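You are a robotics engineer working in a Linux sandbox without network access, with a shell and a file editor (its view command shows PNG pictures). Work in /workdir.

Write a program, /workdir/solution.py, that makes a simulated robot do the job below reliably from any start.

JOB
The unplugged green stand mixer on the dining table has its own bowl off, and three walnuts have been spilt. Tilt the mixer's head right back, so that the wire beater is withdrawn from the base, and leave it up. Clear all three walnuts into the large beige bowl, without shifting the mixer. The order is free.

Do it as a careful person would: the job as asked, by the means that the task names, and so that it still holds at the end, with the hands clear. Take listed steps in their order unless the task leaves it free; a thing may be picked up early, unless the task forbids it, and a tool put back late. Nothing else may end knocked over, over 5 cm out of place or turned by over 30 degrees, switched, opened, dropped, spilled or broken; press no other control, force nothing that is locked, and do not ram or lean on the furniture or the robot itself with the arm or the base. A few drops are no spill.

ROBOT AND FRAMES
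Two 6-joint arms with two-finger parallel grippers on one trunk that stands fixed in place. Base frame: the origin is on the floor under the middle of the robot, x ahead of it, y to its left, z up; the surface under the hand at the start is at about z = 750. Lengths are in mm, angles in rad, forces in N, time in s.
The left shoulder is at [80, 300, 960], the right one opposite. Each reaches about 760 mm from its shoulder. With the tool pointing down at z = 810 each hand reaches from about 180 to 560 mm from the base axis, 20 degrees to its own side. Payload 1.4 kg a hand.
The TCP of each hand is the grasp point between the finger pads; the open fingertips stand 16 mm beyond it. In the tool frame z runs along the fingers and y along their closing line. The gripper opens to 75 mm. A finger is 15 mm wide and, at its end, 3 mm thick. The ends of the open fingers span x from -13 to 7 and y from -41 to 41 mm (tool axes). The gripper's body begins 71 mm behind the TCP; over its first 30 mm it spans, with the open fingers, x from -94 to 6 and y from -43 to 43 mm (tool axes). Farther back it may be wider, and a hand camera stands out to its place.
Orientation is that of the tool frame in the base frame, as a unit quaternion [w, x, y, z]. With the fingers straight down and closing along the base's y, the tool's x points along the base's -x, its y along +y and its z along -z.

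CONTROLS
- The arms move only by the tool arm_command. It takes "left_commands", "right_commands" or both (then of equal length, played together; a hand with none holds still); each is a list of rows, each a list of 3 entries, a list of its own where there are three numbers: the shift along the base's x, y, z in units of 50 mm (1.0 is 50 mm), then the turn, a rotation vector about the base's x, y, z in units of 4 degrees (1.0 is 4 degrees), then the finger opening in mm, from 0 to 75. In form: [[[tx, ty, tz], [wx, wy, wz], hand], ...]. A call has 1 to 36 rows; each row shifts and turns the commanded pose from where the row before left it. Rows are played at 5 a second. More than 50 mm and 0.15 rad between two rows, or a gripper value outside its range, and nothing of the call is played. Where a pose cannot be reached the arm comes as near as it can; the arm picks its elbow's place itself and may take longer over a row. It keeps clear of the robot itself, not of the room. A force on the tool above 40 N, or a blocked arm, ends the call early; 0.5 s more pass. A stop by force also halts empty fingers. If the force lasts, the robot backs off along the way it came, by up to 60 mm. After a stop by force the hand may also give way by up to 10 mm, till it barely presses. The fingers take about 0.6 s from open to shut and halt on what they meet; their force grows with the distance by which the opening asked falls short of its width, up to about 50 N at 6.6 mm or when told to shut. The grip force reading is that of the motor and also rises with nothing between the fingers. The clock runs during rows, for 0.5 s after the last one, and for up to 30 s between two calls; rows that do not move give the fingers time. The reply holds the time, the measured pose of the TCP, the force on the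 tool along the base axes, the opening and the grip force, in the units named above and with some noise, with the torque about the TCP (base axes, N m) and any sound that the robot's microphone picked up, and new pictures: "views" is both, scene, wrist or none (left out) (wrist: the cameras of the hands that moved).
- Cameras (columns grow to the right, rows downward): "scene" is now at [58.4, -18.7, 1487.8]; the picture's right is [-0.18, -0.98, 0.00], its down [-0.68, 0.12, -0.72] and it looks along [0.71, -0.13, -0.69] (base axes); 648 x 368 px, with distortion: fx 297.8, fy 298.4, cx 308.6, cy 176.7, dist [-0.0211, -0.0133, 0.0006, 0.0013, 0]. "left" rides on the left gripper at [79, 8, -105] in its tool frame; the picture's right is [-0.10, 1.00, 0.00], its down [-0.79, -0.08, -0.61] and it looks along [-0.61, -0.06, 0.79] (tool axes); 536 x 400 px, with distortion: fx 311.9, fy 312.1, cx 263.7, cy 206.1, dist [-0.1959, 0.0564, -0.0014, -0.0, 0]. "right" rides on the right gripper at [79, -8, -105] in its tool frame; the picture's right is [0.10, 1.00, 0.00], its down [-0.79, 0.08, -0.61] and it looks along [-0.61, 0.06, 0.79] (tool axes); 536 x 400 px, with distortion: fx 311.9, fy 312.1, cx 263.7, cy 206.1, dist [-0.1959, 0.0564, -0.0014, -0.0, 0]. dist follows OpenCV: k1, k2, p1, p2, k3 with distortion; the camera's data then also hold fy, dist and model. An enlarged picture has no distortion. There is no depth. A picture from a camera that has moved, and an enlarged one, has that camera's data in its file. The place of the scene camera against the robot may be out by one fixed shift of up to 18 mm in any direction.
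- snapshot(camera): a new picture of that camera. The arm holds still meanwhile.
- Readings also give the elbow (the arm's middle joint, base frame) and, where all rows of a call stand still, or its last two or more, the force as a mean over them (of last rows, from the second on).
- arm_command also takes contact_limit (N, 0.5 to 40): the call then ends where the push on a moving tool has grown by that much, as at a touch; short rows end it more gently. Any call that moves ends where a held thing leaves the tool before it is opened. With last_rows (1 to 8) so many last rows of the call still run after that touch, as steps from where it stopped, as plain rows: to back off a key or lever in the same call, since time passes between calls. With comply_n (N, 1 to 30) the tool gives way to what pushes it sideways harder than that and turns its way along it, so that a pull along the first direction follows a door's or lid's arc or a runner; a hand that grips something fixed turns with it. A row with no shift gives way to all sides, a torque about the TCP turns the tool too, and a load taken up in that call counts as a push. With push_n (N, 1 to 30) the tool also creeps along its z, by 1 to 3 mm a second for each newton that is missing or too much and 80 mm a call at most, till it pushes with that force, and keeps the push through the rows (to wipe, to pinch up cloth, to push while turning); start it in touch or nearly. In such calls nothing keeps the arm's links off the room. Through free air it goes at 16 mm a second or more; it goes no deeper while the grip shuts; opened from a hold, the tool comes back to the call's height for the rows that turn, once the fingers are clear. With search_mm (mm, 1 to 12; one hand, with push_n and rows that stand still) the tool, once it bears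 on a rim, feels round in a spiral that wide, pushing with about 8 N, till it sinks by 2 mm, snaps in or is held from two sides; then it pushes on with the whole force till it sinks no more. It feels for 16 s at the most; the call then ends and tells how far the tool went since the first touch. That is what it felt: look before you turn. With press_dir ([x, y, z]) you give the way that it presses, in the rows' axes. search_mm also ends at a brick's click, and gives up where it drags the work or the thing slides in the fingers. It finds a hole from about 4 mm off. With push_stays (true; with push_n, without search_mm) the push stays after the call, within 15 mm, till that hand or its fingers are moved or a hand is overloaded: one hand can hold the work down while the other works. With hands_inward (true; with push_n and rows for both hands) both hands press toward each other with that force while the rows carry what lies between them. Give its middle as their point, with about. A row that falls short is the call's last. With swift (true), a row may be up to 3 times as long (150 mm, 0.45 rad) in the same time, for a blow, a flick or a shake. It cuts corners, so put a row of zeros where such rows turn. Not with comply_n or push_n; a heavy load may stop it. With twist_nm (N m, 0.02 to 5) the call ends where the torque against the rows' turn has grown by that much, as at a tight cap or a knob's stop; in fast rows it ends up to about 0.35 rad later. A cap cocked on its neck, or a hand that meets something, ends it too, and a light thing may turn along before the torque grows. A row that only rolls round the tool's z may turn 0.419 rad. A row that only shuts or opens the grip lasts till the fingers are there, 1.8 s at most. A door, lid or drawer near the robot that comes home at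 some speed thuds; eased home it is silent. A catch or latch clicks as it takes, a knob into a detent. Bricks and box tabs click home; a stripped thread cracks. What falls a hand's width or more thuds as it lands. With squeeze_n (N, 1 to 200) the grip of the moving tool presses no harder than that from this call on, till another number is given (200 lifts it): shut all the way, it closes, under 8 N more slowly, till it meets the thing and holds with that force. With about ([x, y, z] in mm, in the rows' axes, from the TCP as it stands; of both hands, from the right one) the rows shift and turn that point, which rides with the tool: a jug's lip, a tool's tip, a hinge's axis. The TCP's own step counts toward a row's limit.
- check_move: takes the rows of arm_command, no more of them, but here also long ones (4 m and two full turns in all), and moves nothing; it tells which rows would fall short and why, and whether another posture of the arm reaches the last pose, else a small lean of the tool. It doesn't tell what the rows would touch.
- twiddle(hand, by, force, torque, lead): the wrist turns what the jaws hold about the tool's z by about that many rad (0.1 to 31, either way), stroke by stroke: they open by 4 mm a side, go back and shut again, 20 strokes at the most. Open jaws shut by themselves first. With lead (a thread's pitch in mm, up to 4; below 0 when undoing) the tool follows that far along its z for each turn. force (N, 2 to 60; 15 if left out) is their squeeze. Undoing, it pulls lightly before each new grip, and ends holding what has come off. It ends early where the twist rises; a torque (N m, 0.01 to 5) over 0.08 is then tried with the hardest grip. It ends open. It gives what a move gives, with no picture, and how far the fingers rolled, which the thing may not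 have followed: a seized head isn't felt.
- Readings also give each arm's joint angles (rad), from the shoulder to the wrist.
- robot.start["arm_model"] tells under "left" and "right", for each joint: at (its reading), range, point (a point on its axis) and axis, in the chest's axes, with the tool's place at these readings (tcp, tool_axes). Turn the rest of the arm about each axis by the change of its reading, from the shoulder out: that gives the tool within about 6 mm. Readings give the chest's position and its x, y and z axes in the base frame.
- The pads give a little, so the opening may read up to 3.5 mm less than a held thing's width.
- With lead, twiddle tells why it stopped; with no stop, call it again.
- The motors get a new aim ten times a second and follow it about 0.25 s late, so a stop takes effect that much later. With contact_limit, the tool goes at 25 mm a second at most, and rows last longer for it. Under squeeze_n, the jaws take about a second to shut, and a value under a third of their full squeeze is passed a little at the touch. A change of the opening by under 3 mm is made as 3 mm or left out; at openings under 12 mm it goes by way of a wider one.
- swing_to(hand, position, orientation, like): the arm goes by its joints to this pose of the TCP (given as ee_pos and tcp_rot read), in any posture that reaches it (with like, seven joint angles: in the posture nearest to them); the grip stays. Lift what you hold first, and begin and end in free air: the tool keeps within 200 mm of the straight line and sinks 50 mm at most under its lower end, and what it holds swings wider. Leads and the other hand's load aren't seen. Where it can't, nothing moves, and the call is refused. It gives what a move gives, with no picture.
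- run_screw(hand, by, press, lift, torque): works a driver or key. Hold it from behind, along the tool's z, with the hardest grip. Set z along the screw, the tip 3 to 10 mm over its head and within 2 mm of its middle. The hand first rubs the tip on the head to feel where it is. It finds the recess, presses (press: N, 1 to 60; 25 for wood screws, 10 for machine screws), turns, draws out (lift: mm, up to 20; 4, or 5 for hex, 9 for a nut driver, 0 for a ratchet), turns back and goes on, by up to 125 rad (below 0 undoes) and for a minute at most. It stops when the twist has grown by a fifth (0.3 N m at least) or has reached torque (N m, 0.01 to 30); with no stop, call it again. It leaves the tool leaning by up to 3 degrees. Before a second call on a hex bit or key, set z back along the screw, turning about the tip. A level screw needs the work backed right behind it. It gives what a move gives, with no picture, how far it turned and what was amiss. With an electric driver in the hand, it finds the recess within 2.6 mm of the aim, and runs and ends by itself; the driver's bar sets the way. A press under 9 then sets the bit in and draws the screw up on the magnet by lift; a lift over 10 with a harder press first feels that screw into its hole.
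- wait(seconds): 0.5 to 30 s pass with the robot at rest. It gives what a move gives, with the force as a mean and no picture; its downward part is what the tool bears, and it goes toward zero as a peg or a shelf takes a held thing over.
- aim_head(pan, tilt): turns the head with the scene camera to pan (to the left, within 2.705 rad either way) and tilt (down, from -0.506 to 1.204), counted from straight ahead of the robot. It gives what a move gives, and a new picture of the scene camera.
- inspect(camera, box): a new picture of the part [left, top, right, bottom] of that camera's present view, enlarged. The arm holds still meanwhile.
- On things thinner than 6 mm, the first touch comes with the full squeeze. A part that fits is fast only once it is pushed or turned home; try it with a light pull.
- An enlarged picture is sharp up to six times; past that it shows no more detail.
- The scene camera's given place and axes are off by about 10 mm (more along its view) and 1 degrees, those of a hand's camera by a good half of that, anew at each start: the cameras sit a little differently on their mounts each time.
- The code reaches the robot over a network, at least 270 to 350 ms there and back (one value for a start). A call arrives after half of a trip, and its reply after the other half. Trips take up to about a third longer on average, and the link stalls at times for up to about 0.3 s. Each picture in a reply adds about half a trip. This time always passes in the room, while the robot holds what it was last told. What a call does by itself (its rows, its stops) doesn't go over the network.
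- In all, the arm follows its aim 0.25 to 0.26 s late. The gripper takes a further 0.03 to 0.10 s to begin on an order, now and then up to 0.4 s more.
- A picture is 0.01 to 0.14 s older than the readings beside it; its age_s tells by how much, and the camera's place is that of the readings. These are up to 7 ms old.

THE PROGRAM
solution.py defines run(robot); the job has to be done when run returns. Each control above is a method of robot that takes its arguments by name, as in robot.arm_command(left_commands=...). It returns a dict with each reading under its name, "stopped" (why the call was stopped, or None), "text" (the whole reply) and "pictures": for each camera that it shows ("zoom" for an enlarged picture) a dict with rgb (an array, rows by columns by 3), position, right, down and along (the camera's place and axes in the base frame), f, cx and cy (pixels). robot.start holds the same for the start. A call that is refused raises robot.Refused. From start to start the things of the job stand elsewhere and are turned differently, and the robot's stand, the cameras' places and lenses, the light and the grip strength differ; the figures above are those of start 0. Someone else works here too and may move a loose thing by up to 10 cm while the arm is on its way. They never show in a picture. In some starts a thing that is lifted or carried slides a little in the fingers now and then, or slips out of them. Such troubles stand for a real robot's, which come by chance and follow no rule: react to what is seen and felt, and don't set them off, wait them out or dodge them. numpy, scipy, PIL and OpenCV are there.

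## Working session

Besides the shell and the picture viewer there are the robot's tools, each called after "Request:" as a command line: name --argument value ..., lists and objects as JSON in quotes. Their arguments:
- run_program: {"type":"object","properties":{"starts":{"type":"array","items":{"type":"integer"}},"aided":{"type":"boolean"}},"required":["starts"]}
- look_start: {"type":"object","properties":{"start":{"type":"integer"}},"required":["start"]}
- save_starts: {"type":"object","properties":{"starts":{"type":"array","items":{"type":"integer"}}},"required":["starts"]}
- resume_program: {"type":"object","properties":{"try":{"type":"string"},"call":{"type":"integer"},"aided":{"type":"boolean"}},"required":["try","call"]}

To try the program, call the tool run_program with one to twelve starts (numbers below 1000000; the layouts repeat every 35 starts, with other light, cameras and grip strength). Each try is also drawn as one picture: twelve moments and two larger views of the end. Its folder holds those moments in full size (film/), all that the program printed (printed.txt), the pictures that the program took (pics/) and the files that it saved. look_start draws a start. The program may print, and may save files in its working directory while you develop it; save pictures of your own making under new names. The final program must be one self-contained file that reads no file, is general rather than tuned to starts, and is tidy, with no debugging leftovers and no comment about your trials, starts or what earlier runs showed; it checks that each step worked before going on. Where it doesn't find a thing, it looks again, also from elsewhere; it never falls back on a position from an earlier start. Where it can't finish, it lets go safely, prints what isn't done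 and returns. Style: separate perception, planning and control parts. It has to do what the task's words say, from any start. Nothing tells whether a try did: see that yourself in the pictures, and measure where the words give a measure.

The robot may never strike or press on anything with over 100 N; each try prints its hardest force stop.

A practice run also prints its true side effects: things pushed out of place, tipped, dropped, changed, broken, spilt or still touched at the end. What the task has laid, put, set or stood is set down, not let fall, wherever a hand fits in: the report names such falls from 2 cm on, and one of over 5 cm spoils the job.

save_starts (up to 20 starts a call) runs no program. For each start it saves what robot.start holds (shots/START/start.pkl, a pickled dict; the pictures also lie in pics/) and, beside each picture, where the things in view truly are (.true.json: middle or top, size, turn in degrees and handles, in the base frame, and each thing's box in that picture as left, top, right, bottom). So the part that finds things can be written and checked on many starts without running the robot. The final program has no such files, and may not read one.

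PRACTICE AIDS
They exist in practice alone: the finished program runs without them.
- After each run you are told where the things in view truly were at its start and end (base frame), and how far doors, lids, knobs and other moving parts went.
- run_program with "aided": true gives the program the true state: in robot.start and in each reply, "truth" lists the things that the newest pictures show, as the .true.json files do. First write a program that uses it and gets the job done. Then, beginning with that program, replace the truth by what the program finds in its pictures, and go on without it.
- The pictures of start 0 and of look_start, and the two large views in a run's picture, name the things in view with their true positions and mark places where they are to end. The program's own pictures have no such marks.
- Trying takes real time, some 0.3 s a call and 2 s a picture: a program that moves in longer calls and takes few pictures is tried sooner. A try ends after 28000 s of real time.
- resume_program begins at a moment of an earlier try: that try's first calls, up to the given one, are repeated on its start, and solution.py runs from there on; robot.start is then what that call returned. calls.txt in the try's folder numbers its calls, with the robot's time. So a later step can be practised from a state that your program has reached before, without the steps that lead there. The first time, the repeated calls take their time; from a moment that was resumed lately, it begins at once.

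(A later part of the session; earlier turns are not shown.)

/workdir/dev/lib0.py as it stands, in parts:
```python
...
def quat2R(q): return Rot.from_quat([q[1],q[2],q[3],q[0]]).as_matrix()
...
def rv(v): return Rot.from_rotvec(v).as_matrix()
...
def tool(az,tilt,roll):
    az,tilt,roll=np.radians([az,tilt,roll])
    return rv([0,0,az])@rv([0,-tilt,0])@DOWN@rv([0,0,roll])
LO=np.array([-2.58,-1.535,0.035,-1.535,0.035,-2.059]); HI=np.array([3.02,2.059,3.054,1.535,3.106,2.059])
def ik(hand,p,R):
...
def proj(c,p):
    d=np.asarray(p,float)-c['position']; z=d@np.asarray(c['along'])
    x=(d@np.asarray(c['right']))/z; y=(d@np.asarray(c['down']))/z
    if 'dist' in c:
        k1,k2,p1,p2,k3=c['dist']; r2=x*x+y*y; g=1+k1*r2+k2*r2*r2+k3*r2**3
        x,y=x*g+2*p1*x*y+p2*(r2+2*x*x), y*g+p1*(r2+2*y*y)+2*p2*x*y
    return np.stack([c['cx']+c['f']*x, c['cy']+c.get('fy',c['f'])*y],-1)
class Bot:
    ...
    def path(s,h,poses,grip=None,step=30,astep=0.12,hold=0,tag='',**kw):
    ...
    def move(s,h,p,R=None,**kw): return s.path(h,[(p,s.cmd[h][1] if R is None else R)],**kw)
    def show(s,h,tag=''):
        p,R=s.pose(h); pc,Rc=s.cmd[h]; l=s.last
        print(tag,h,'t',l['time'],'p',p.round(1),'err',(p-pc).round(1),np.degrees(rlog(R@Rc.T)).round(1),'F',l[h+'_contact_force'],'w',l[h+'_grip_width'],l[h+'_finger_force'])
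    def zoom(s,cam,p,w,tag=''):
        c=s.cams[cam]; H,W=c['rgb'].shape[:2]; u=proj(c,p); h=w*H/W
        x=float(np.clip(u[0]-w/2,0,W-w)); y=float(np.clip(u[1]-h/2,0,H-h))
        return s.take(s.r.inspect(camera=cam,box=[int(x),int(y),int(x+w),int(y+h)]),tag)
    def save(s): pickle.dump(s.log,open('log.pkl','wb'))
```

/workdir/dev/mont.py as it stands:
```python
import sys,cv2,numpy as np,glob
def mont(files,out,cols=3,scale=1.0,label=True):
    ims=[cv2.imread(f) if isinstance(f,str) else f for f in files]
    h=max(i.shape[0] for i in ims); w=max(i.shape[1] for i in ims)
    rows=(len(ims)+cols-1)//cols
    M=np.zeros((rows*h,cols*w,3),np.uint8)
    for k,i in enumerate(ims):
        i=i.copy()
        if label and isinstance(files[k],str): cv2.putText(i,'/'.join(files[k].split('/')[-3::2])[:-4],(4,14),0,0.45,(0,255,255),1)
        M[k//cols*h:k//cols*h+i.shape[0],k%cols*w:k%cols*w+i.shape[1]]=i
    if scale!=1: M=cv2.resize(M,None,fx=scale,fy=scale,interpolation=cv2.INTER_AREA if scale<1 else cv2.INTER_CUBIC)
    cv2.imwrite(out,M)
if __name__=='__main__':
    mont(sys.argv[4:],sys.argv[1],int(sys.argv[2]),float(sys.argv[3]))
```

Request:
run_program --starts '[0]' --aided true

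```text
start 0: the program ran to its end; ended at 49 s after 30 calls; force stops 0; side effects: none; picture: runs/004_start0/film.png
truly, at the start (base frame, mm): stand mixer head middle [731.0, -150.0, 1036.0], turned to -0.0 degrees (shut 0.0, open 50.0); walnut middle [590.0, -220.0, 800.0], turned 0.0 degrees; batter bowl middle [575.0, 162.0, 796.0], turned 28.0 degrees; walnut middle [590.0, -80.0, 800.0], turned 0.0 degrees; walnut middle [610.0, -150.0, 806.0], turned 0.0 degrees; stand mixer beater middle [650.0, -150.0, 881.0], turned to 0.0 degrees (shut 0.0, open 180.0); stand mixer middle [720.0, -150.0, 862.0], turned -90.0 degrees
truly, at the end (base frame, mm): stand mixer head middle [731.0, -150.0, 1036.0], turned to -0.0 degrees (shut 0.0, open 50.0); walnut middle [590.0, -220.0, 800.0], turned 0.0 degrees; batter bowl middle [575.0, 162.0, 796.0], turned 28.0 degrees; walnut middle [590.0, -80.0, 800.0], turned 0.0 degrees; walnut middle [610.0, -150.0, 806.0], turned 0.0 degrees; stand mixer beater middle [650.0, -150.0, 881.0], turned to 0.0 degrees (shut 0.0, open 180.0)
truly, parts that move: stand mixer head turns from 0 (shut) to 50 (open) degrees: -0 at the start, -0 to -0 on the way, -0 at the end; stand mixer beater turns from 0 (shut) to 180 (open) degrees: 0 at the start, 0 to 0 on the way, 0 at the end
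width: 74.9
left_finger_force: 0.0
left_joint angles: [0.007, 0.468, 0.0, 1.627, 1.045, 1.566, -0.003]
left_elbow: [199.1, 299.0, 1196.0]
right_ee_pos: [383.4, -261.2, 1010.3]
right_tcp_rot: [-0.005, -0.006, 1.0, -0.003]
right_contact_force: [-2.5, 0.0, -2.0]
right_torque: [-0.01, -0.02, 0.04]
right_grip_width: 74.9
right_finger_force: 0.1
right_joint angles: [0.108, 0.407, 0.0, 1.215, 1.532, 1.574, 0.096]
right_elbow: [184.0, -286.8, 1202.0]
chest position: [0.0, 0.0, 959.9]
chest axes: [[1.0, 0.0, 0.0], [0.0, 1.0, 0.0], [0.0, 0.0, 1.0]]
head pan, tilt: [0.0, 0.801]
(array([ 4.72937322e-01, -2.77745462e-02,  1.95759980e+00, -3.59028931e-01,
        4.72937322e-01, -3.40832268e-16]), np.float64(178.7852095501782))
0 right t 13.5 p [ 363.6    8.3 1119. ] err [  3.6 -11.7 -31. ] [ 0.3 -0.5 -0.6] F [-0.4, -0.8, 1.9] w 74.9 0.0
(array([ 0.43409639,  0.08485215,  1.89320683, -0.40726266,  0.43409639,
        0.78539816]), np.float64(166.39164606510042))
1 right t 17.2 p [ 361.    10.2 1114.2] err [  1.   -9.8 -35.8] [ 0.2  0.2 -0.2] F [-3.5, -0.6, -0.6] w 74.9 0.0
(array([ 0.51872579, -0.12594475,  2.09941657, -0.40267549,  0.51872579,
       -0.78539816]), np.float64(207.29125837161115))
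2 right t 22.4 p [ 364.3    9.3 1112.7] err [  4.3 -10.7 -37.3] [0.  0.7 0.3] F [2.0, 0.7, 1.4] w 74.9 0.0
(array([ 0.51872579, -0.12594475,  2.09941657, -0.40267549,  0.51872579,
       -0.78539816]), np.float64(207.29125837161115))
3 right t 25.6 p [ 364.2    9.1 1112.4] err [  4.2 -10.9 -37.6] [-0.2  0.3  0.2] F [2.8, 0.3, -0.7] w 31.6 0.1
(array([ 0.51872579, -0.12594475,  2.09941657, -0.40267549,  0.51872579,
       -0.78539816]), np.float64(207.29125837161115))
4 right t 28.3 p [ 364.1    9.2 1111.8] err [  4.1 -10.8 -38.2] [-0.2  0.3  0.2] F [1.6, -0.1, -1.1] w 0.0 38.7
(array([ 0.43409639,  0.08485215,  1.89320683, -0.40726266,  0.43409639,
        0.78539816]), np.float64(166.39164606510042))
5 right t 33.5 p [ 360.4   10.1 1113. ] err [  0.4  -9.9 -37. ] [-0.1 -0.3 -0. ] F [-4.5, -1.2, -1.6] w 0.0 38.5
(array([ 0.54013223, -0.14177384,  2.2396025 , -0.52703234,  0.54013223,
       -1.57079633]), np.float64(236.98965222331128))
6 right t 40.0 p [ 363.2    8.9 1116.7] err [  3.2 -11.1 -33.3] [0.3 0.1 0.1] F [0.1, -1.3, 1.4] w 74.9 0.0
(array([ 0.41970681,  0.15496147,  1.9407403 , -0.52490544,  0.41970681,
        1.57079633]), np.float64(175.5060660620091))
7 right t 47.8 p [ 361.2   10.  1117.1] err [  1.2 -10.  -32.9] [ 0.2 -0.2 -0.2] F [-1.0, -0.2, 0.3] w 74.9 0.0
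```

```bash
cd /workdir; head -40 runs/004_start0/printed.txt | cut -c1-220; python3 dev/mont.py /tmp/m.png 3 1 runs/004_start0/pics/*zoom*.png $(ls runs/004_start0/pics/*scene.png | tail -1)
```

```text
(array([ 0.00561185,  0.46693225,  1.62677567,  1.04588107,  1.56479765,
       -0.00438205]), np.float64(119.09366694418463)) [0.005, 0.468, 0.0, 1.627, 1.045, 1.566, -0.003]
(array([ 0.00456991,  0.46715392,  1.62800889,  1.04842726,  1.57679709,
       -0.00542402]), np.float64(119.29701122846166)) [0.005, 0.466, 0.0, 1.63, 1.047, 1.578, -0.005]
zero right t 0.9 p [ 396.5 -299.5  884.7] err [0.  0.2 0. ] [-0.1 -0.   0. ] F [0.3, 0.1, 1.0] w 74.9 0.0
time: 0.9
left_ee_pos: [397.5, 297.1, 884.9]
left_tcp_rot: [0.001, 0.005, 1.0, -0.003]
left_contact_force: [-0.8, -0.5, 0.2]
left_mean force: [-0.11, -0.07, -0.11]
left_torque: [0.02, -0.03, -0.02]
left_grip_width: 74.9
left_finger_force: 0.1
left_joint angles: [0.007, 0.468, 0.0, 1.627, 1.045, 1.566, -0.003]
left_elbow: [199.1, 299.0, 1196.0]
right_ee_pos: [396.5, -299.5, 884.7]
right_tcp_rot: [-0.001, -0.005, 1.0, -0.004]
right_contact_force: [0.3, 0.1, 1.0]
right_mean force: [0.31, -0.15, -0.09]
right_torque: [-0.02, -0.02, -0.01]
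right_grip_width: 74.9
right_finger_force: 0.0
right_joint angles: [0.005, 0.466, 0.0, 1.63, 1.047, 1.578, -0.005]
right_elbow: [199.0, -299.1, 1196.1]
right joints allow a turn about the tool's z of: [2.094, -2.094]
chest position: [0.0, 0.0, 959.9]
chest axes: [[1.0, 0.0, 0.0], [0.0, 1.0, 0.0], [0.0, 0.0, 1.0]]
head pan, tilt: [-0.178, 0.764]
zero right t 1.9 p [ 396.5 -299.5  884.7] err [0.  0.2 0. ] [-0.1 -0.   0. ] F [-0.7, -0.6, 0.3] w 74.9 0.0
 right t 3.7 p [ 383.2 -261.3 1010.1] err [  3.2 -11.3 -39.9] [-0.   0.6  0.1] F [-5.5, -1.9, -3.6] w 74.9 0.0
zero right t 4.8 p [ 383.3 -261.3 1010.2] err [  3.3 -11.3 -39.8] [-0.   0.5  0.1] F [-1.3, -0.8, -1.8] w 74.9 0.1
time: 6.2
left_ee_pos: [397.5, 297.1, 884.9]
left_tcp_rot: [0.001, 0.005, 1.0, -0.003]
left_contact_force: [0.7, 0.1, -0.9]
left_torque: [-0.01, -0.01, 0.01]
left_grip_width: 74.9
left_finger_force: 0.0
left_joint angles: [0.007, 0.468, 0.0, 1.627, 1.045, 1.566, -0.003]
left_elbow: [199.1, 299.0, 1196.0]
```

View /tmp/m.png

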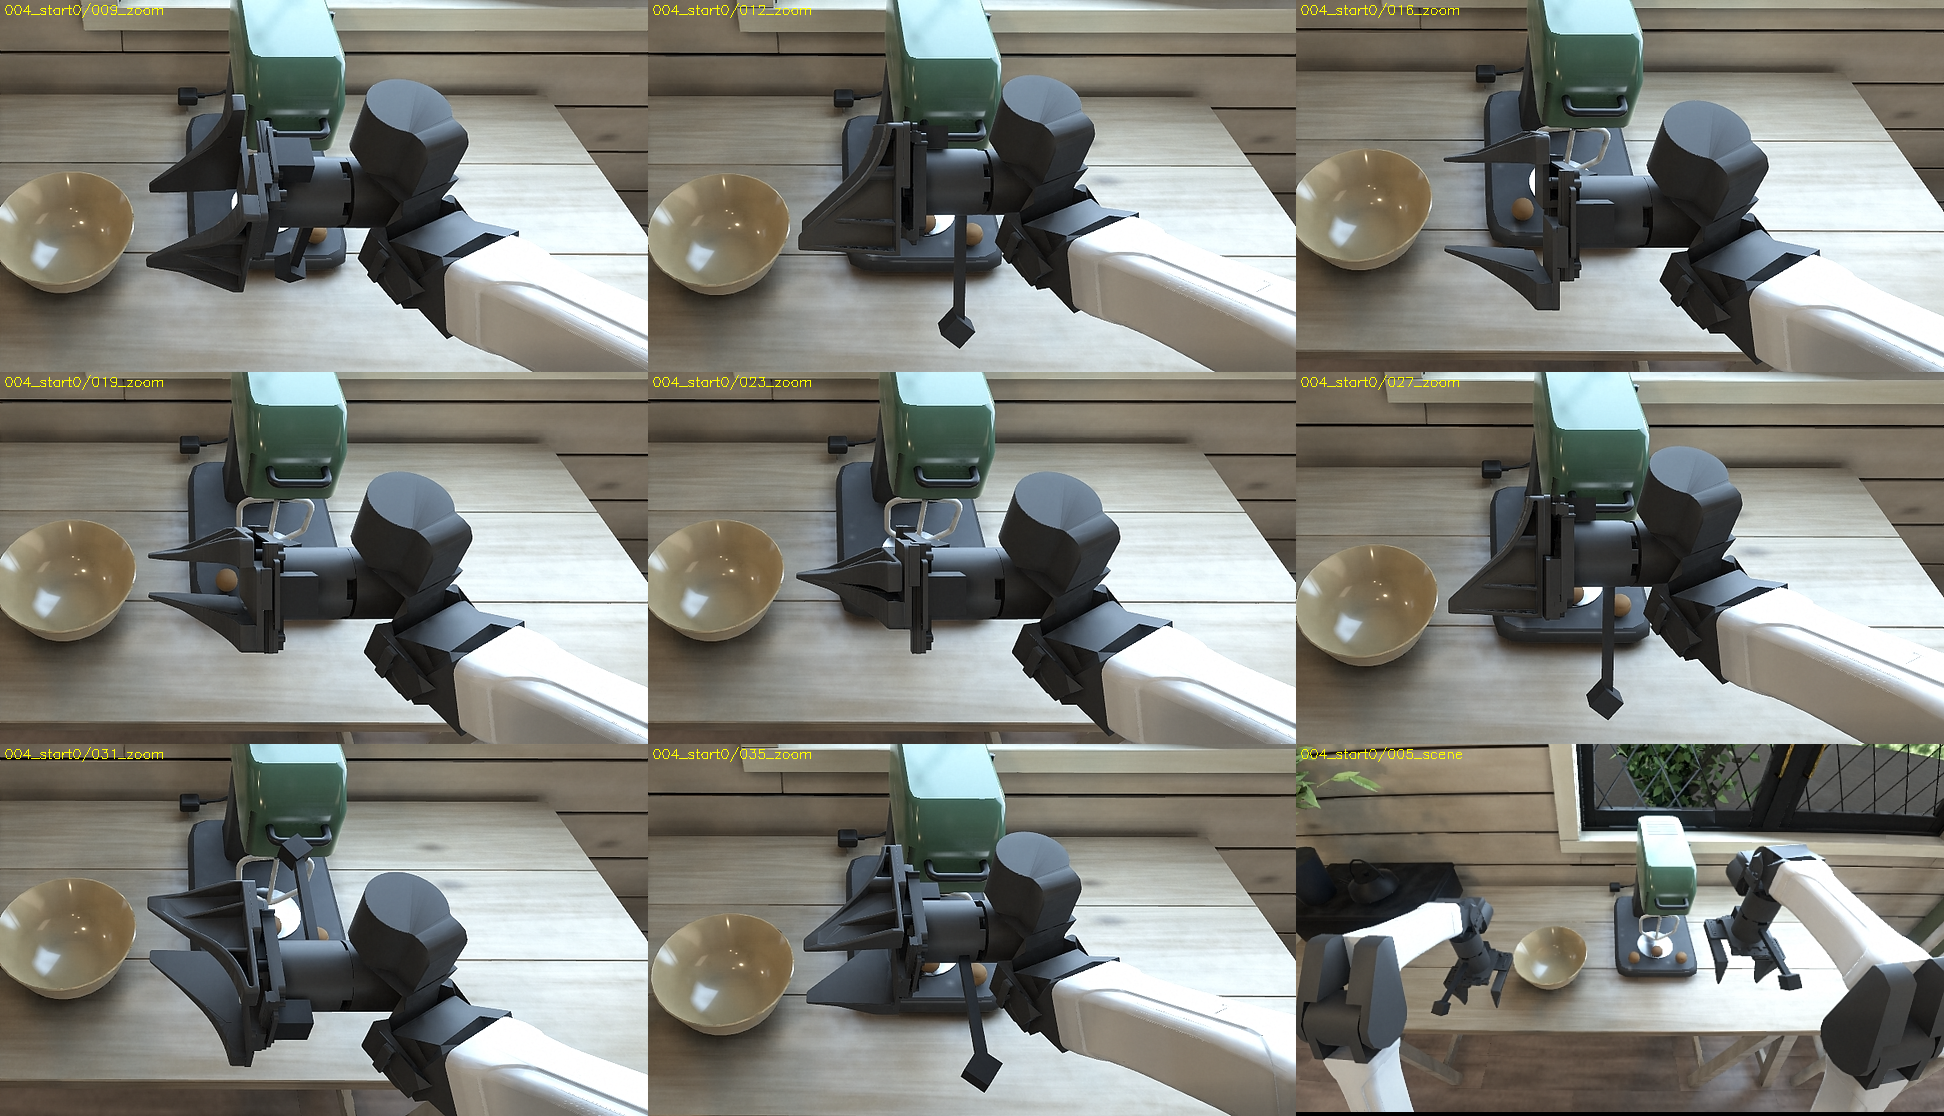

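```bash
cd /workdir; cat > /tmp/a.py <<'E'
import sys; sys.path.insert(0,'dev')
from lib0 import *; import cv2
from mont import mont
log=pickle.load(open('runs/004_start0/log.pkl','rb'))
last=None; out=[]
for tag,cmd,r,pics in log:
    if 'right_ee_pos' in r: last=r
    if tag in('g1','g2','g3','g4'):
        c=pics['zoom']; p=np.array(last['right_ee_pos']); R=quat2R(last['right_tcp_rot'])
        # orthographic resample on tool plane
        S=3; 
        zs=np.arange(40*S,-330*S,-1)/S
        if tag=='g1':
            xs=np.arange(-140*S,120*S)/S; G=np.stack(np.broadcast_arrays(xs[:,None],0*xs[:,None],zs[None,:]),-1)
        else:
            xs=np.arange(-130*S,130*S)/S; G=np.stack(np.broadcast_arrays(-30+0*xs[:,None],xs[:,None],zs[None,:]),-1)
        uv=proj(c,p+G@R.T).astype(np.float32)
        im=cv2.remap(c['rgb'][:,:,::-1],uv[...,0],uv[...,1],cv2.INTER_CUBIC)
        im=(255*(im/255.)**0.6).astype(np.uint8).copy()
        for v in range(-120,121,20):
            i=int((v-xs[0])*S); cv2.line(im,(0,i),(im.shape[1],i),(0,255,255) if v else (0,0,255),1); cv2.putText(im,str(v),(0,i),0,.45,(255,0,0),1)
        for v in range(20,-330,-20):
            j=int((40-v)*S); cv2.line(im,(j,0),(j,im.shape[0]),(0,255,255) if v else (0,0,255),1); cv2.putText(im,str(v),(j,12),0,.45,(255,0,0),1)
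        out.append(im); print(tag,(R.T@(c['position']-p)).round())
mont(out,'/tmp/m.png',2,0.85)
E
python3 /tmp/a.py
```

```text
g1 [-45. 476.  -9.]
g2 [-480.  -40.   -8.]
g3 [-480.  -44.   -9.]
g4 [-480.  -44.   -9.]
```

View /tmp/m.png

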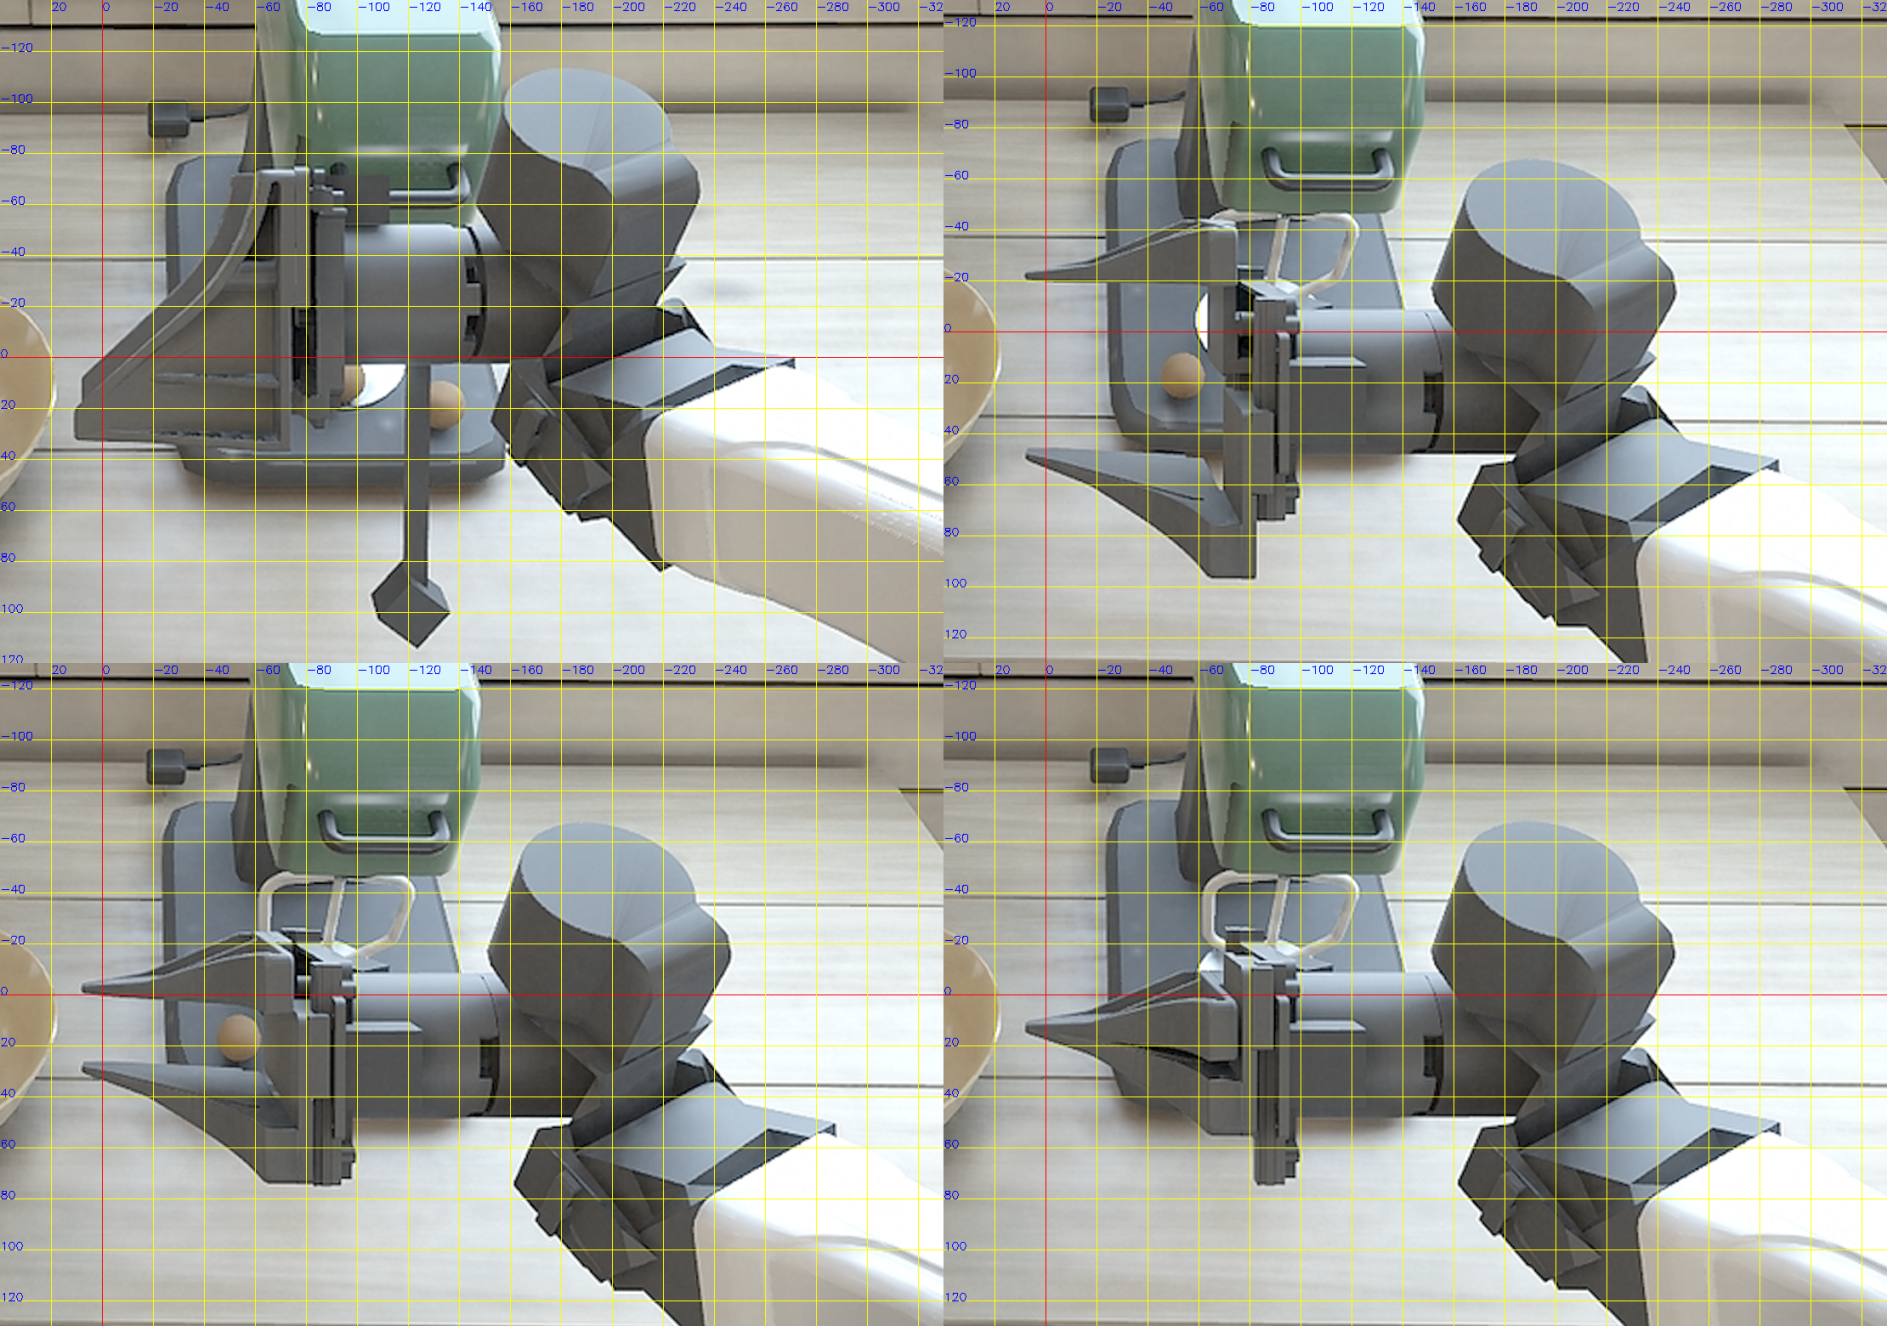

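```bash
cd /workdir; cat > /tmp/a.py <<'E'
import sys; sys.path.insert(0,'dev')
from lib0 import *
L={'A':(720,-150,0),'B':(670,-100,0),'C':(670,0,0),'D':(721,14,45),'E':(686,-21,45),'F':(721,85,45),'G':(720,-50,0),'H':(615,-120,-45)}
def pt(m,loc,a):
    M=rv([0,0,np.radians(m[2])]); piv=np.array([135,0,982.])
    return M@(piv+rv([0,np.radians(a),0])@(np.array(loc)-piv))+[m[0],m[1],0]
def ori(m,beta,pitch,side):
    # pitch>0: pointing down
    M=rv([0,0,np.radians(m[2])])
    return M@rv([0,np.radians(pitch),0])@rv([0,0,np.radians(beta)])@tool(0,90,90*side)
def marg(h,p,R):
    q,sl=ik(h,p,R); return sl,np.degrees(np.minimum(q-LO,HI-q).min())
for k,m in L.items():
  for h in('left','right'):
    s=''
    for beta in(-30,-15,0,15,30):
      best=(-999,)
      for side in(-1,1):
        res=[]
        for a in(0,15,30,40,50):
            c=[(marg(h,pt(m,[-166,0,1038],a),ori(m,beta,p,side)),p) for p in range(-25,30,5)]
            c=[(sl,p) for (sl,j),p in c if j>4]
            res.append(max(c) if c else (-999,0))
        if min(res)[0]>best[0]: best=(min(res)[0],side)
      s+=' b%d:%s'%(beta,'%d/%d'%best if len(best)>1 else '-')
    s+=' | rigid'
    for beta in(-90,-75,-60,-45,45,60,75,90):
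      side=1 if beta<0 else -1
      out=[]
      for side in(-1,1):
        c=[marg(h,pt(m,[-160,-38*np.sign(beta),1038],a),ori(m,beta,a,side)) for a in(0,15,30,40,50)]
        if min(x[1] for x in c)>2 and min(x[0] for x in c)>-10: s+=' b%d:%d/%d'%(beta,min(x[0] for x in c),side)
    print(k,h,s)
print(ori((0,0,0),0,0,1).round(1))
E
python3 /tmp/a.py
```

```text
A left  b-30:-61/-1 b-15:-56/-1 b0:-67/-1 b15:-92/-1 b30:-213/1 | rigid
A right  b-30:33/1 b-15:53/1 b0:58/1 b15:54/-1 b30:58/-1 | rigid
B left  b-30:1/-1 b-15:8/-1 b0:-1/-1 b15:-25/-1 b30:-148/1 | rigid
B right  b-30:54/1 b-15:79/1 b0:89/1 b15:84/1 b30:89/-1 | rigid
C left  b-30:51/1 b-15:53/-1 b0:51/-1 b15:33/-1 b30:1/-1 | rigid
C right  b-30:1/1 b-15:33/1 b0:51/1 b15:53/1 b30:51/-1 | rigid
D left  b-30:-5/-1 b-15:-34/-1 b0:- b15:- b30:- | rigid
D right  b-30:7/1 b-15:3/-1 b0:7/-1 b15:-4/-1 b30:-29/-1 | rigid
E left  b-30:3/-1 b-15:-30/-1 b0:- b15:- b30:- | rigid b-90:2/1
E right  b-30:49/1 b-15:46/-1 b0:49/-1 b15:36/-1 b30:9/-1 | rigid
F left  b-30:25/-1 b-15:2/-1 b0:- b15:- b30:- | rigid b-90:2/1
F right  b-30:-22/1 b-15:-29/1 b0:-22/-1 b15:-29/-1 b30:-50/-1 | rigid
G left  b-30:-11/1 b-15:-7/-1 b0:-12/-1 b15:-31/-1 b30:-64/-1 | rigid
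G right  b-30:-8/1 b-15:18/1 b0:30/1 b15:28/1 b30:31/-1 | rigid
H left  b-30:24/1 b-15:39/1 b0:39/1 b15:39/-1 b30:39/-1 | rigid
H right  b-30:- b-15:- b0:- b15:103/1 b30:123/1 | rigid b60:4/-1 b75:46/-1 b90:83/-1
[[-0.  0.  1.]
 [ 1.  0.  0.]
 [-0.  1. -0.]]
```

```bash
cd /workdir; python3 - <<'E'
import pickle
log=pickle.load(open('runs/004_start0/log.pkl','rb'))
print(log[2][2]['text'][:200], '...', log[2][2]['text'][-500:]); print([k for k in log[2][2]]); print(log[2][2]['truth'])
E
cat > dev/e2.py <<'E'
def run(robot):
    b=Bot(robot); h='right'
    T={t['name']:t for t in robot.start['truth']}
    m=T['stand mixer']; M=rv([0,0,np.radians(m['yaw']+90)]); C=np.array(m['centre'])*[1,1,0]
    piv=np.array([135,0,982.])
    pt=lambda loc,a: M@(piv+rv([0,np.radians(a),0])@(np.array(loc)-piv))+C
    ori=lambda beta,pitch,side: M@rv([0,np.radians(pitch),0])@rv([0,0,np.radians(beta)])@tool(0,90,90*side)
    def ang():
        return [(t['name'][-6:],t.get('now',t['centre'])) for t in b.last['truth'] if t['name'] in('stand mixer head','stand mixer')]
    H=[-166,0,1038]; R=ori(0,15,1)
    b.path(h,[([380,-300,950],tool(0,40,30)),(pt(H,0)-R[:,2]*110,R)],hold=2,views='both'); b.show(h,'far')
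    b.move(h,pt(H,0)-R[:,2]*50,R,hold=2,views='both'); b.show(h,'near')
    b.zoom(h,pt(H,0),200)
    b.move(h,pt(H,0),R,hold=2,views='both',step=15); b.show(h,'at')
    b.zoom(h,pt(H,0),200)
    b.move(h,pt(H,0),R,hold=4,grip=0,squeeze_n=25,views='both'); b.show(h,'shut')
    for a in range(4,53,4):
        r=b.move(h,pt(H,a),ori(0,15-a*0.6,1),hold=3,step=10,views='both' if a%12==0 or a>47 else 'scene'); b.show(h,str(a)); print('    ',r.get('right_mean force'),r['right_torque'],ang(),[l for l in r['text'].split('\n') if 'sound' in l or 'short' in l])
        if a in(12,):
            r=b.move(h,*b.cmd[h],grip=50,hold=6,views='both'); b.show(h,'open'); print(ang())
            r=b.move(h,*b.cmd[h],grip=0,hold=4,views='both'); b.show(h,'shut'); print(ang())
    r=b.move(h,*b.cmd[h],grip=50,hold=6,views='both'); b.show(h,'open'); print(ang())
    p,R=b.cmd[h]; b.move(h,p-R[:,2]*80,views='both'); print(ang())
    b.move(h,[380,-400,1100],tool(0,60,30),views='both'); print(ang())
    b.zoom('scene',pt([0,0,1000],25),400)
    b.save()
E
cat dev/lib0.py dev/e2.py > solution.py
```

```text
time: 3.7
left_ee_pos: [397.5, 297.1, 884.9]
left_tcp_rot: [0.001, 0.005, 1.0, -0.003]
left_contact_force: [-0.5, -0.4, 0.2]
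left_torque: [-0.01, 0.01, 0.03]
left_grip_width: 74.9
left_finger_force: 0 ... 01, 0.04]
right_grip_width: 74.9
right_finger_force: 0.0
right_joint angles: [0.108, 0.407, 0.0, 1.215, 1.532, 1.576, 0.096]
right_elbow: [184.0, -286.8, 1202.0]
right hand out of reach, approached as far as the arm can: row 5 (row 5: joint 4 at its end (1 is at the shoulder); short by 9.0 mm and 0.0 rad)
right joints allow a turn about the tool's z of: [1.92, -2.269]
chest position: [0.0, 0.0, 959.9]
chest axes: [[1.0, 0.0, 0.0], [0.0, 1.0, 0.0], [0.0, 0.0, 1.0]]
head pan, tilt: [-0.178, 0.764]
['stopped', 'text', 'time', 'left_ee_pos', 'left_tcp_rot', 'left_contact_force', 'left_torque', 'left_grip_width', 'left_finger_force', 'left_joint angles', 'left_elbow', 'right_ee_pos', 'right_tcp_rot', 'right_contact_force', 'right_torque', 'right_grip_width', 'right_finger_force', 'right_joint angles', 'right_elbow', 'right hand out of reach, approached as far as the arm can', "right joints allow a turn about the tool's z of", 'chest position', 'chest axes', 'head pan, tilt', 'truth']
[{'name': 'stand mixer head', 'centre': [731.0, -150.0, 1036.0], 'handles': [[554.0, -150.0, 1038.0]], 'moves': 'turns', 'axis': [0.0, 1.0, 0.0], 'pivot': [855.0, -150.0, 982.0], 'now': -0.0, 'shut_open': [0.0, 50.0]}, {'name': 'walnut', 'centre': [590.0, -220.0, 800.0], 'size': [34.0, 34.0, 31.0], 'yaw': 0.0, 'tilt': 0, 'foot_top_z': [785.0, 816.0]}, {'name': 'batter bowl', 'centre': [575.0, 162.0, 796.0], 'size': [210.0, 200.0, 91.0], 'yaw': 28.0, 'tilt': 0, 'foot_top_z': [750.0, 841.0]}, {'name': 'walnut', 'centre': [590.0, -80.0, 800.0], 'size': [34.0, 34.0, 31.0], 'yaw': 0.0, 'tilt': 0, 'foot_top_z': [785.0, 816.0]}, {'name': 'walnut', 'centre': [610.0, -150.0, 806.0], 'size': [34.0, 34.0, 31.0], 'yaw': 0.0, 'tilt':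 0, 'foot_top_z': [790.0, 821.0]}, {'name': 'stand mixer beater', 'centre': [650.0, -150.0, 881.0], 'moves': 'turns', 'axis': [0.0, 0.0, 1.0], 'pivot': [650.0, -150.0, 938.0], 'now': 0.0, 'shut_open': [0.0, 180.0]}, {'name': 'stand mixer', 'centre': [720.0, -150.0, 862.0], 'size': [254.0, 350.0, 224.0], 'yaw': -90.0, 'tilt': 0, 'foot_top_z': [750.0, 974.0]}]
```

Request:
run_program --starts '[0]' --aided true

```text
start 0: the program ran to its end; ended at 59 s after 25 calls; force stops 4, the hardest at 46 N; side effects: none; picture: runs/005_start0/film.png
truly, at the start (base frame, mm): stand mixer head middle [731.0, -150.0, 1036.0], turned to -0.0 degrees (shut 0.0, open 50.0); walnut middle [590.0, -220.0, 800.0], turned 0.0 degrees; batter bowl middle [575.0, 162.0, 796.0], turned 28.0 degrees; walnut middle [590.0, -80.0, 800.0], turned 0.0 degrees; walnut middle [610.0, -150.0, 806.0], turned 0.0 degrees; stand mixer beater middle [650.0, -150.0, 881.0], turned to 0.0 degrees (shut 0.0, open 180.0); stand mixer middle [720.0, -150.0, 862.0], turned -90.0 degrees
truly, at the end (base frame, mm): stand mixer head middle [731.0, -149.0, 1036.0], turned to -0.0 degrees (shut 0.0, open 50.0); walnut middle [590.0, -220.0, 800.0], turned 0.0 degrees; batter bowl middle [575.0, 162.0, 796.0], turned 28.0 degrees; walnut middle [590.0, -80.0, 800.0], turned 0.0 degrees; walnut middle [610.0, -150.0, 806.0], turned 0.0 degrees; stand mixer beater middle [650.0, -150.0, 881.0], turned to 0.0 degrees (shut 0.0, open 180.0)
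truly, parts that move: stand mixer head turns from 0 (shut) to 50 (open) degrees: -0 at the start, -0 to 0.6 on the way, -0 at the end; stand mixer beater turns from 0 (shut) to 180 (open) degrees: 0 at the start, 0 to 0 on the way, 0 at the end
pose is now the measured one
24 right t 34.5 p [ 559.1 -147.6 1035. ] err [ -43.7    2.4 -120.6] [-2.8 23.8  1.1] F [1.7, 2.1, 1.8] w 12.1 23.6
     None [0.33, 0.12, -0.34] [('r head', -0.0), (' mixer', [720.0, -150.0, 862.0])] []
28 right t 36.9 p [ 559.9 -147.8 1035. ] err [ -55.6    2.2 -137.8] [-3.  26.7  1.3] F [-15.1, -2.9, 0.1] w 12.1 23.5
     [-16.01, -2.47, -0.01] [0.6, -0.14, -0.5] [('r head', -0.0), (' mixer', [720.0, -150.0, 862.0])] []
32 right t 39.1 p [ 560.6 -147.9 1035.3] err [ -68.8    2.1 -153.7] [-4.4 31.1  1.5] F [-25.8, -5.9, 0.9] w 12.5 27.6
     [-27.18, -5.16, 0.01] [0.67, -0.22, -0.6] [('r head', -0.0), (' mixer', [720.0, -150.0, 862.0])] []
36 right t 41.3 p [ 567.6 -146.4 1031.7] err [ -76.8    3.6 -172.5] [-6.1 35.6  2. ] F [-26.8, -5.1, 0.5] w 13.3 26.3
     [-28.86, -5.33, 0.23] [0.63, 0.06, -0.73] [('r head', 0.0), (' mixer', [720.0, -150.0, 862.0])] []
STOP stopped in row 3 (right hand): the force on the tool passed its limit at 40 N (the readings are from after the stop); the commanded pose is now the measured one
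40 right t 43.0 p [ 567.8 -142.9 1029.2] err [ -92.6    7.1 -189.2] [-3.2 40.2  2.3] F [-4.3, -0.9, 1.2] w 11.3 24.1
     None [0.49, 0.17, -0.42] [('r head', -0.0), (' mixer', [720.0, -150.0, 862.0])] []
44 right t 45.2 p [ 568.9 -145.  1029. ] err [-108.5    5.  -202.4] [-3.4 44.5  2.5] F [-14.9, -2.6, 0.3] w 11.7 24.7
     [-16.43, -2.34, 0.79] [0.72, -0.17, -0.7] [('r head', -0.0), (' mixer', [720.0, -150.0, 862.0])] []
48 right t 47.4 p [ 570.  -144.9 1028.2] err [-125.2    5.1 -215. ] [-4.4 49.   2.6] F [-25.1, -5.2, 0.7] w 12.1 27.2
     [-27.28, -4.73, 0.78] [0.82, -0.29, -0.94] [('r head', -0.0), (' mixer', [720.0, -150.0, 862.0])] []
STOP stopped in row 4 (right hand): the force on the tool passed its limit at 40 N (the readings are from after the stop); the commanded pose is now the measured one
52 right t 49.2 p [ 568.1 -144.1 1028. ] err [-145.7    5.9 -225.7] [-1.3 54.3  2.9] F [0.9, 2.9, 4.6] w 10.1 23.9
     None [0.33, 0.16, -0.86] [('r head', -0.0), (' mixer', [720.0, -150.0, 862.0])] []
open right t 52.4 p [ 556.5 -139.  1015. ] err [-157.3   11.  -238.7] [-5.7 56.7  4.7] F [-3.4, -0.1, 2.0] w 49.9 0.0
[('r head', -0.0), (' mixer', [720.0, -150.0, 862.0])]
STOP stopped in row 3 (right hand): the force on the tool passed its limit at 46 N (the readings are from after the stop); the commanded pose is now the measured one
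[('r head', -0.0), (' mixer', [720.0, -150.0, 862.0])]
[('r head', -0.0)]
```

```bash
cd /workdir; head -24 runs/005_start0/printed.txt | cut -c1-220; ls runs/005_start0/pics/*png | head -24 | xargs -n1 basename | tr '\n' ' '; python3 dev/mont.py /tmp/m.png 3 1 $(ls runs/005_start0/pics/*png | sed -n 4,15p)
```

```text
far right t 4.7 p [ 446.5 -150.1 1068.8] err [-1.2 -0.1  2.3] [-0.2 -0.2  0.1] F [-0.4, -1.3, 2.0] w 74.9 0.1
near right t 6.6 p [ 502.9 -151.7 1048.7] err [-2.8 -1.7 -2.2] [-0.1  0.5 -0.3] F [-4.5, -0.8, -0.8] w 74.9 0.0
at right t 9.6 p [ 551.3 -149.7 1036.2] err [-2.7  0.3 -1.8] [ 0.   0.5 -0.3] F [-3.1, -0.4, -1.0] w 74.9 0.0
shut right t 15.1 p [ 551.4 -149.4 1036.5] err [-2.6  0.6 -1.5] [ 0.1  0.5 -0.1] F [-4.0, 0.1, -0.1] w 10.9 25.0
4 right t 17.4 p [ 551.9 -149.6 1036.9] err [ -6.7   0.4 -22. ] [-0.1  3.5 -0.1] F [-8.1, -1.6, -3.2] w 10.9 25.1
     [-8.04, -1.35, -2.99] [0.35, -0.16, -0.09] [('r head', -0.0), (' mixer', [720.0, -150.0, 862.0])] []
8 right t 19.6 p [ 552.4 -150.  1037.9] err [-12.3   0.  -41.4] [-0.7  7.5  0.1] F [-14.5, -3.3, -3.5] w 10.9 26.3
     [-16.09, -3.16, -4.0] [0.49, -0.18, -0.23] [('r head', 0.0), (' mixer', [720.0, -150.0, 862.0])] []
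12 right t 21.9 p [ 552.8 -150.  1038.5] err [-19.4   0.  -60.9] [-2.  11.3  0.4] F [-20.6, -4.5, -3.3] w 11.3 28.5
     [-20.57, -4.42, -3.83] [0.51, -0.13, -0.28] [('r head', 0.0), (' mixer', [720.0, -150.0, 862.0])] []
open right t 24.6 p [ 560.6 -147.9 1055.5] err [-11.6   2.1 -43.9] [-2.4  7.4  0.8] F [-10.3, -2.1, -4.8] w 50.7 2.3
[('r head', 0.0), (' mixer', [720.0, -150.0, 862.0])]
shut right t 28.5 p [ 558.8 -148.6 1039.7] err [-13.4   1.4 -59.7] [-3.2 11.1  0.9] F [-8.4, -0.8, -0.5] w 12.1 18.5
[('r head', 0.6), (' mixer', [720.0, -150.0, 862.0])]
16 right t 30.8 p [ 559.4 -148.8 1040.1] err [-21.7   1.2 -78.7] [-3.3 14.2  0.8] F [-20.4, -4.5, -3.6] w 12.1 24.5
     [-21.14, -4.24, -3.33] [0.54, -0.17, -0.29] [('r head', 0.6), (' mixer', [720.0, -150.0, 862.0])] []
20 right t 33.0 p [ 561.9 -148.6 1039.9] err [-29.4   1.4 -97.7] [-4.1 18.7  1.3] F [-29.8, -5.4, -2.5] w 12.5 26.4
     [-29.78, -6.1, -2.82] [0.69, -0.2, -0.5] [('r head', 0.6), (' mixer', [720.0, -150.0, 862.0])] []
STOP stopped in row 3 (right hand): the force on the tool passed its limit at 40 N (the readings are from after the stop); the commanded pose is now the measured one
24 right t 34.5 p [ 559.1 -147.6 1035. ] err [ -43.7    2.4 -120.6] [-2.8 23.8  1.1] F [1.7, 2.1, 1.8] w 12.1 23.6
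     None [0.33, 0.12, -0.34] [('r head', -0.0), (' mixer', [720.0, -150.0, 862.0])] []
28 right t 36.9 p [ 559.9 -147.8 1035. ] err [ -55.6    2.2 -137.8] [-3.  26.7  1.3] F [-15.1, -2.9, 0.1] w 12.1 23.5
     [-16.01, -2.47, -0.01] [0.6, -0.14, -0.5] [('r head', -0.0), (' mixer', [720.0, -150.0, 862.0])] []
32 right t 39.1 p [ 560.6 -147.9 1035.3] err [ -68.8    2.1 -153.7] [-4.4 31.1  1.5] F [-25.8, -5.9, 0.9] w 12.5 27.6
000_left.png 000_right.png 000_scene.png 001_right.png 001_scene.png 002_right.png 002_scene.png 003_zoom.png 004_right.png 004_scene.png 005_zoom.png 006_right.png 006_scene.png 007_scene.png 008_scene.png 009_right.png 009_scene.png 010_right.png 010_scene.png 011_right.png 011_scene.png 012_scene.png 013_scene.png 014_right.png 
```

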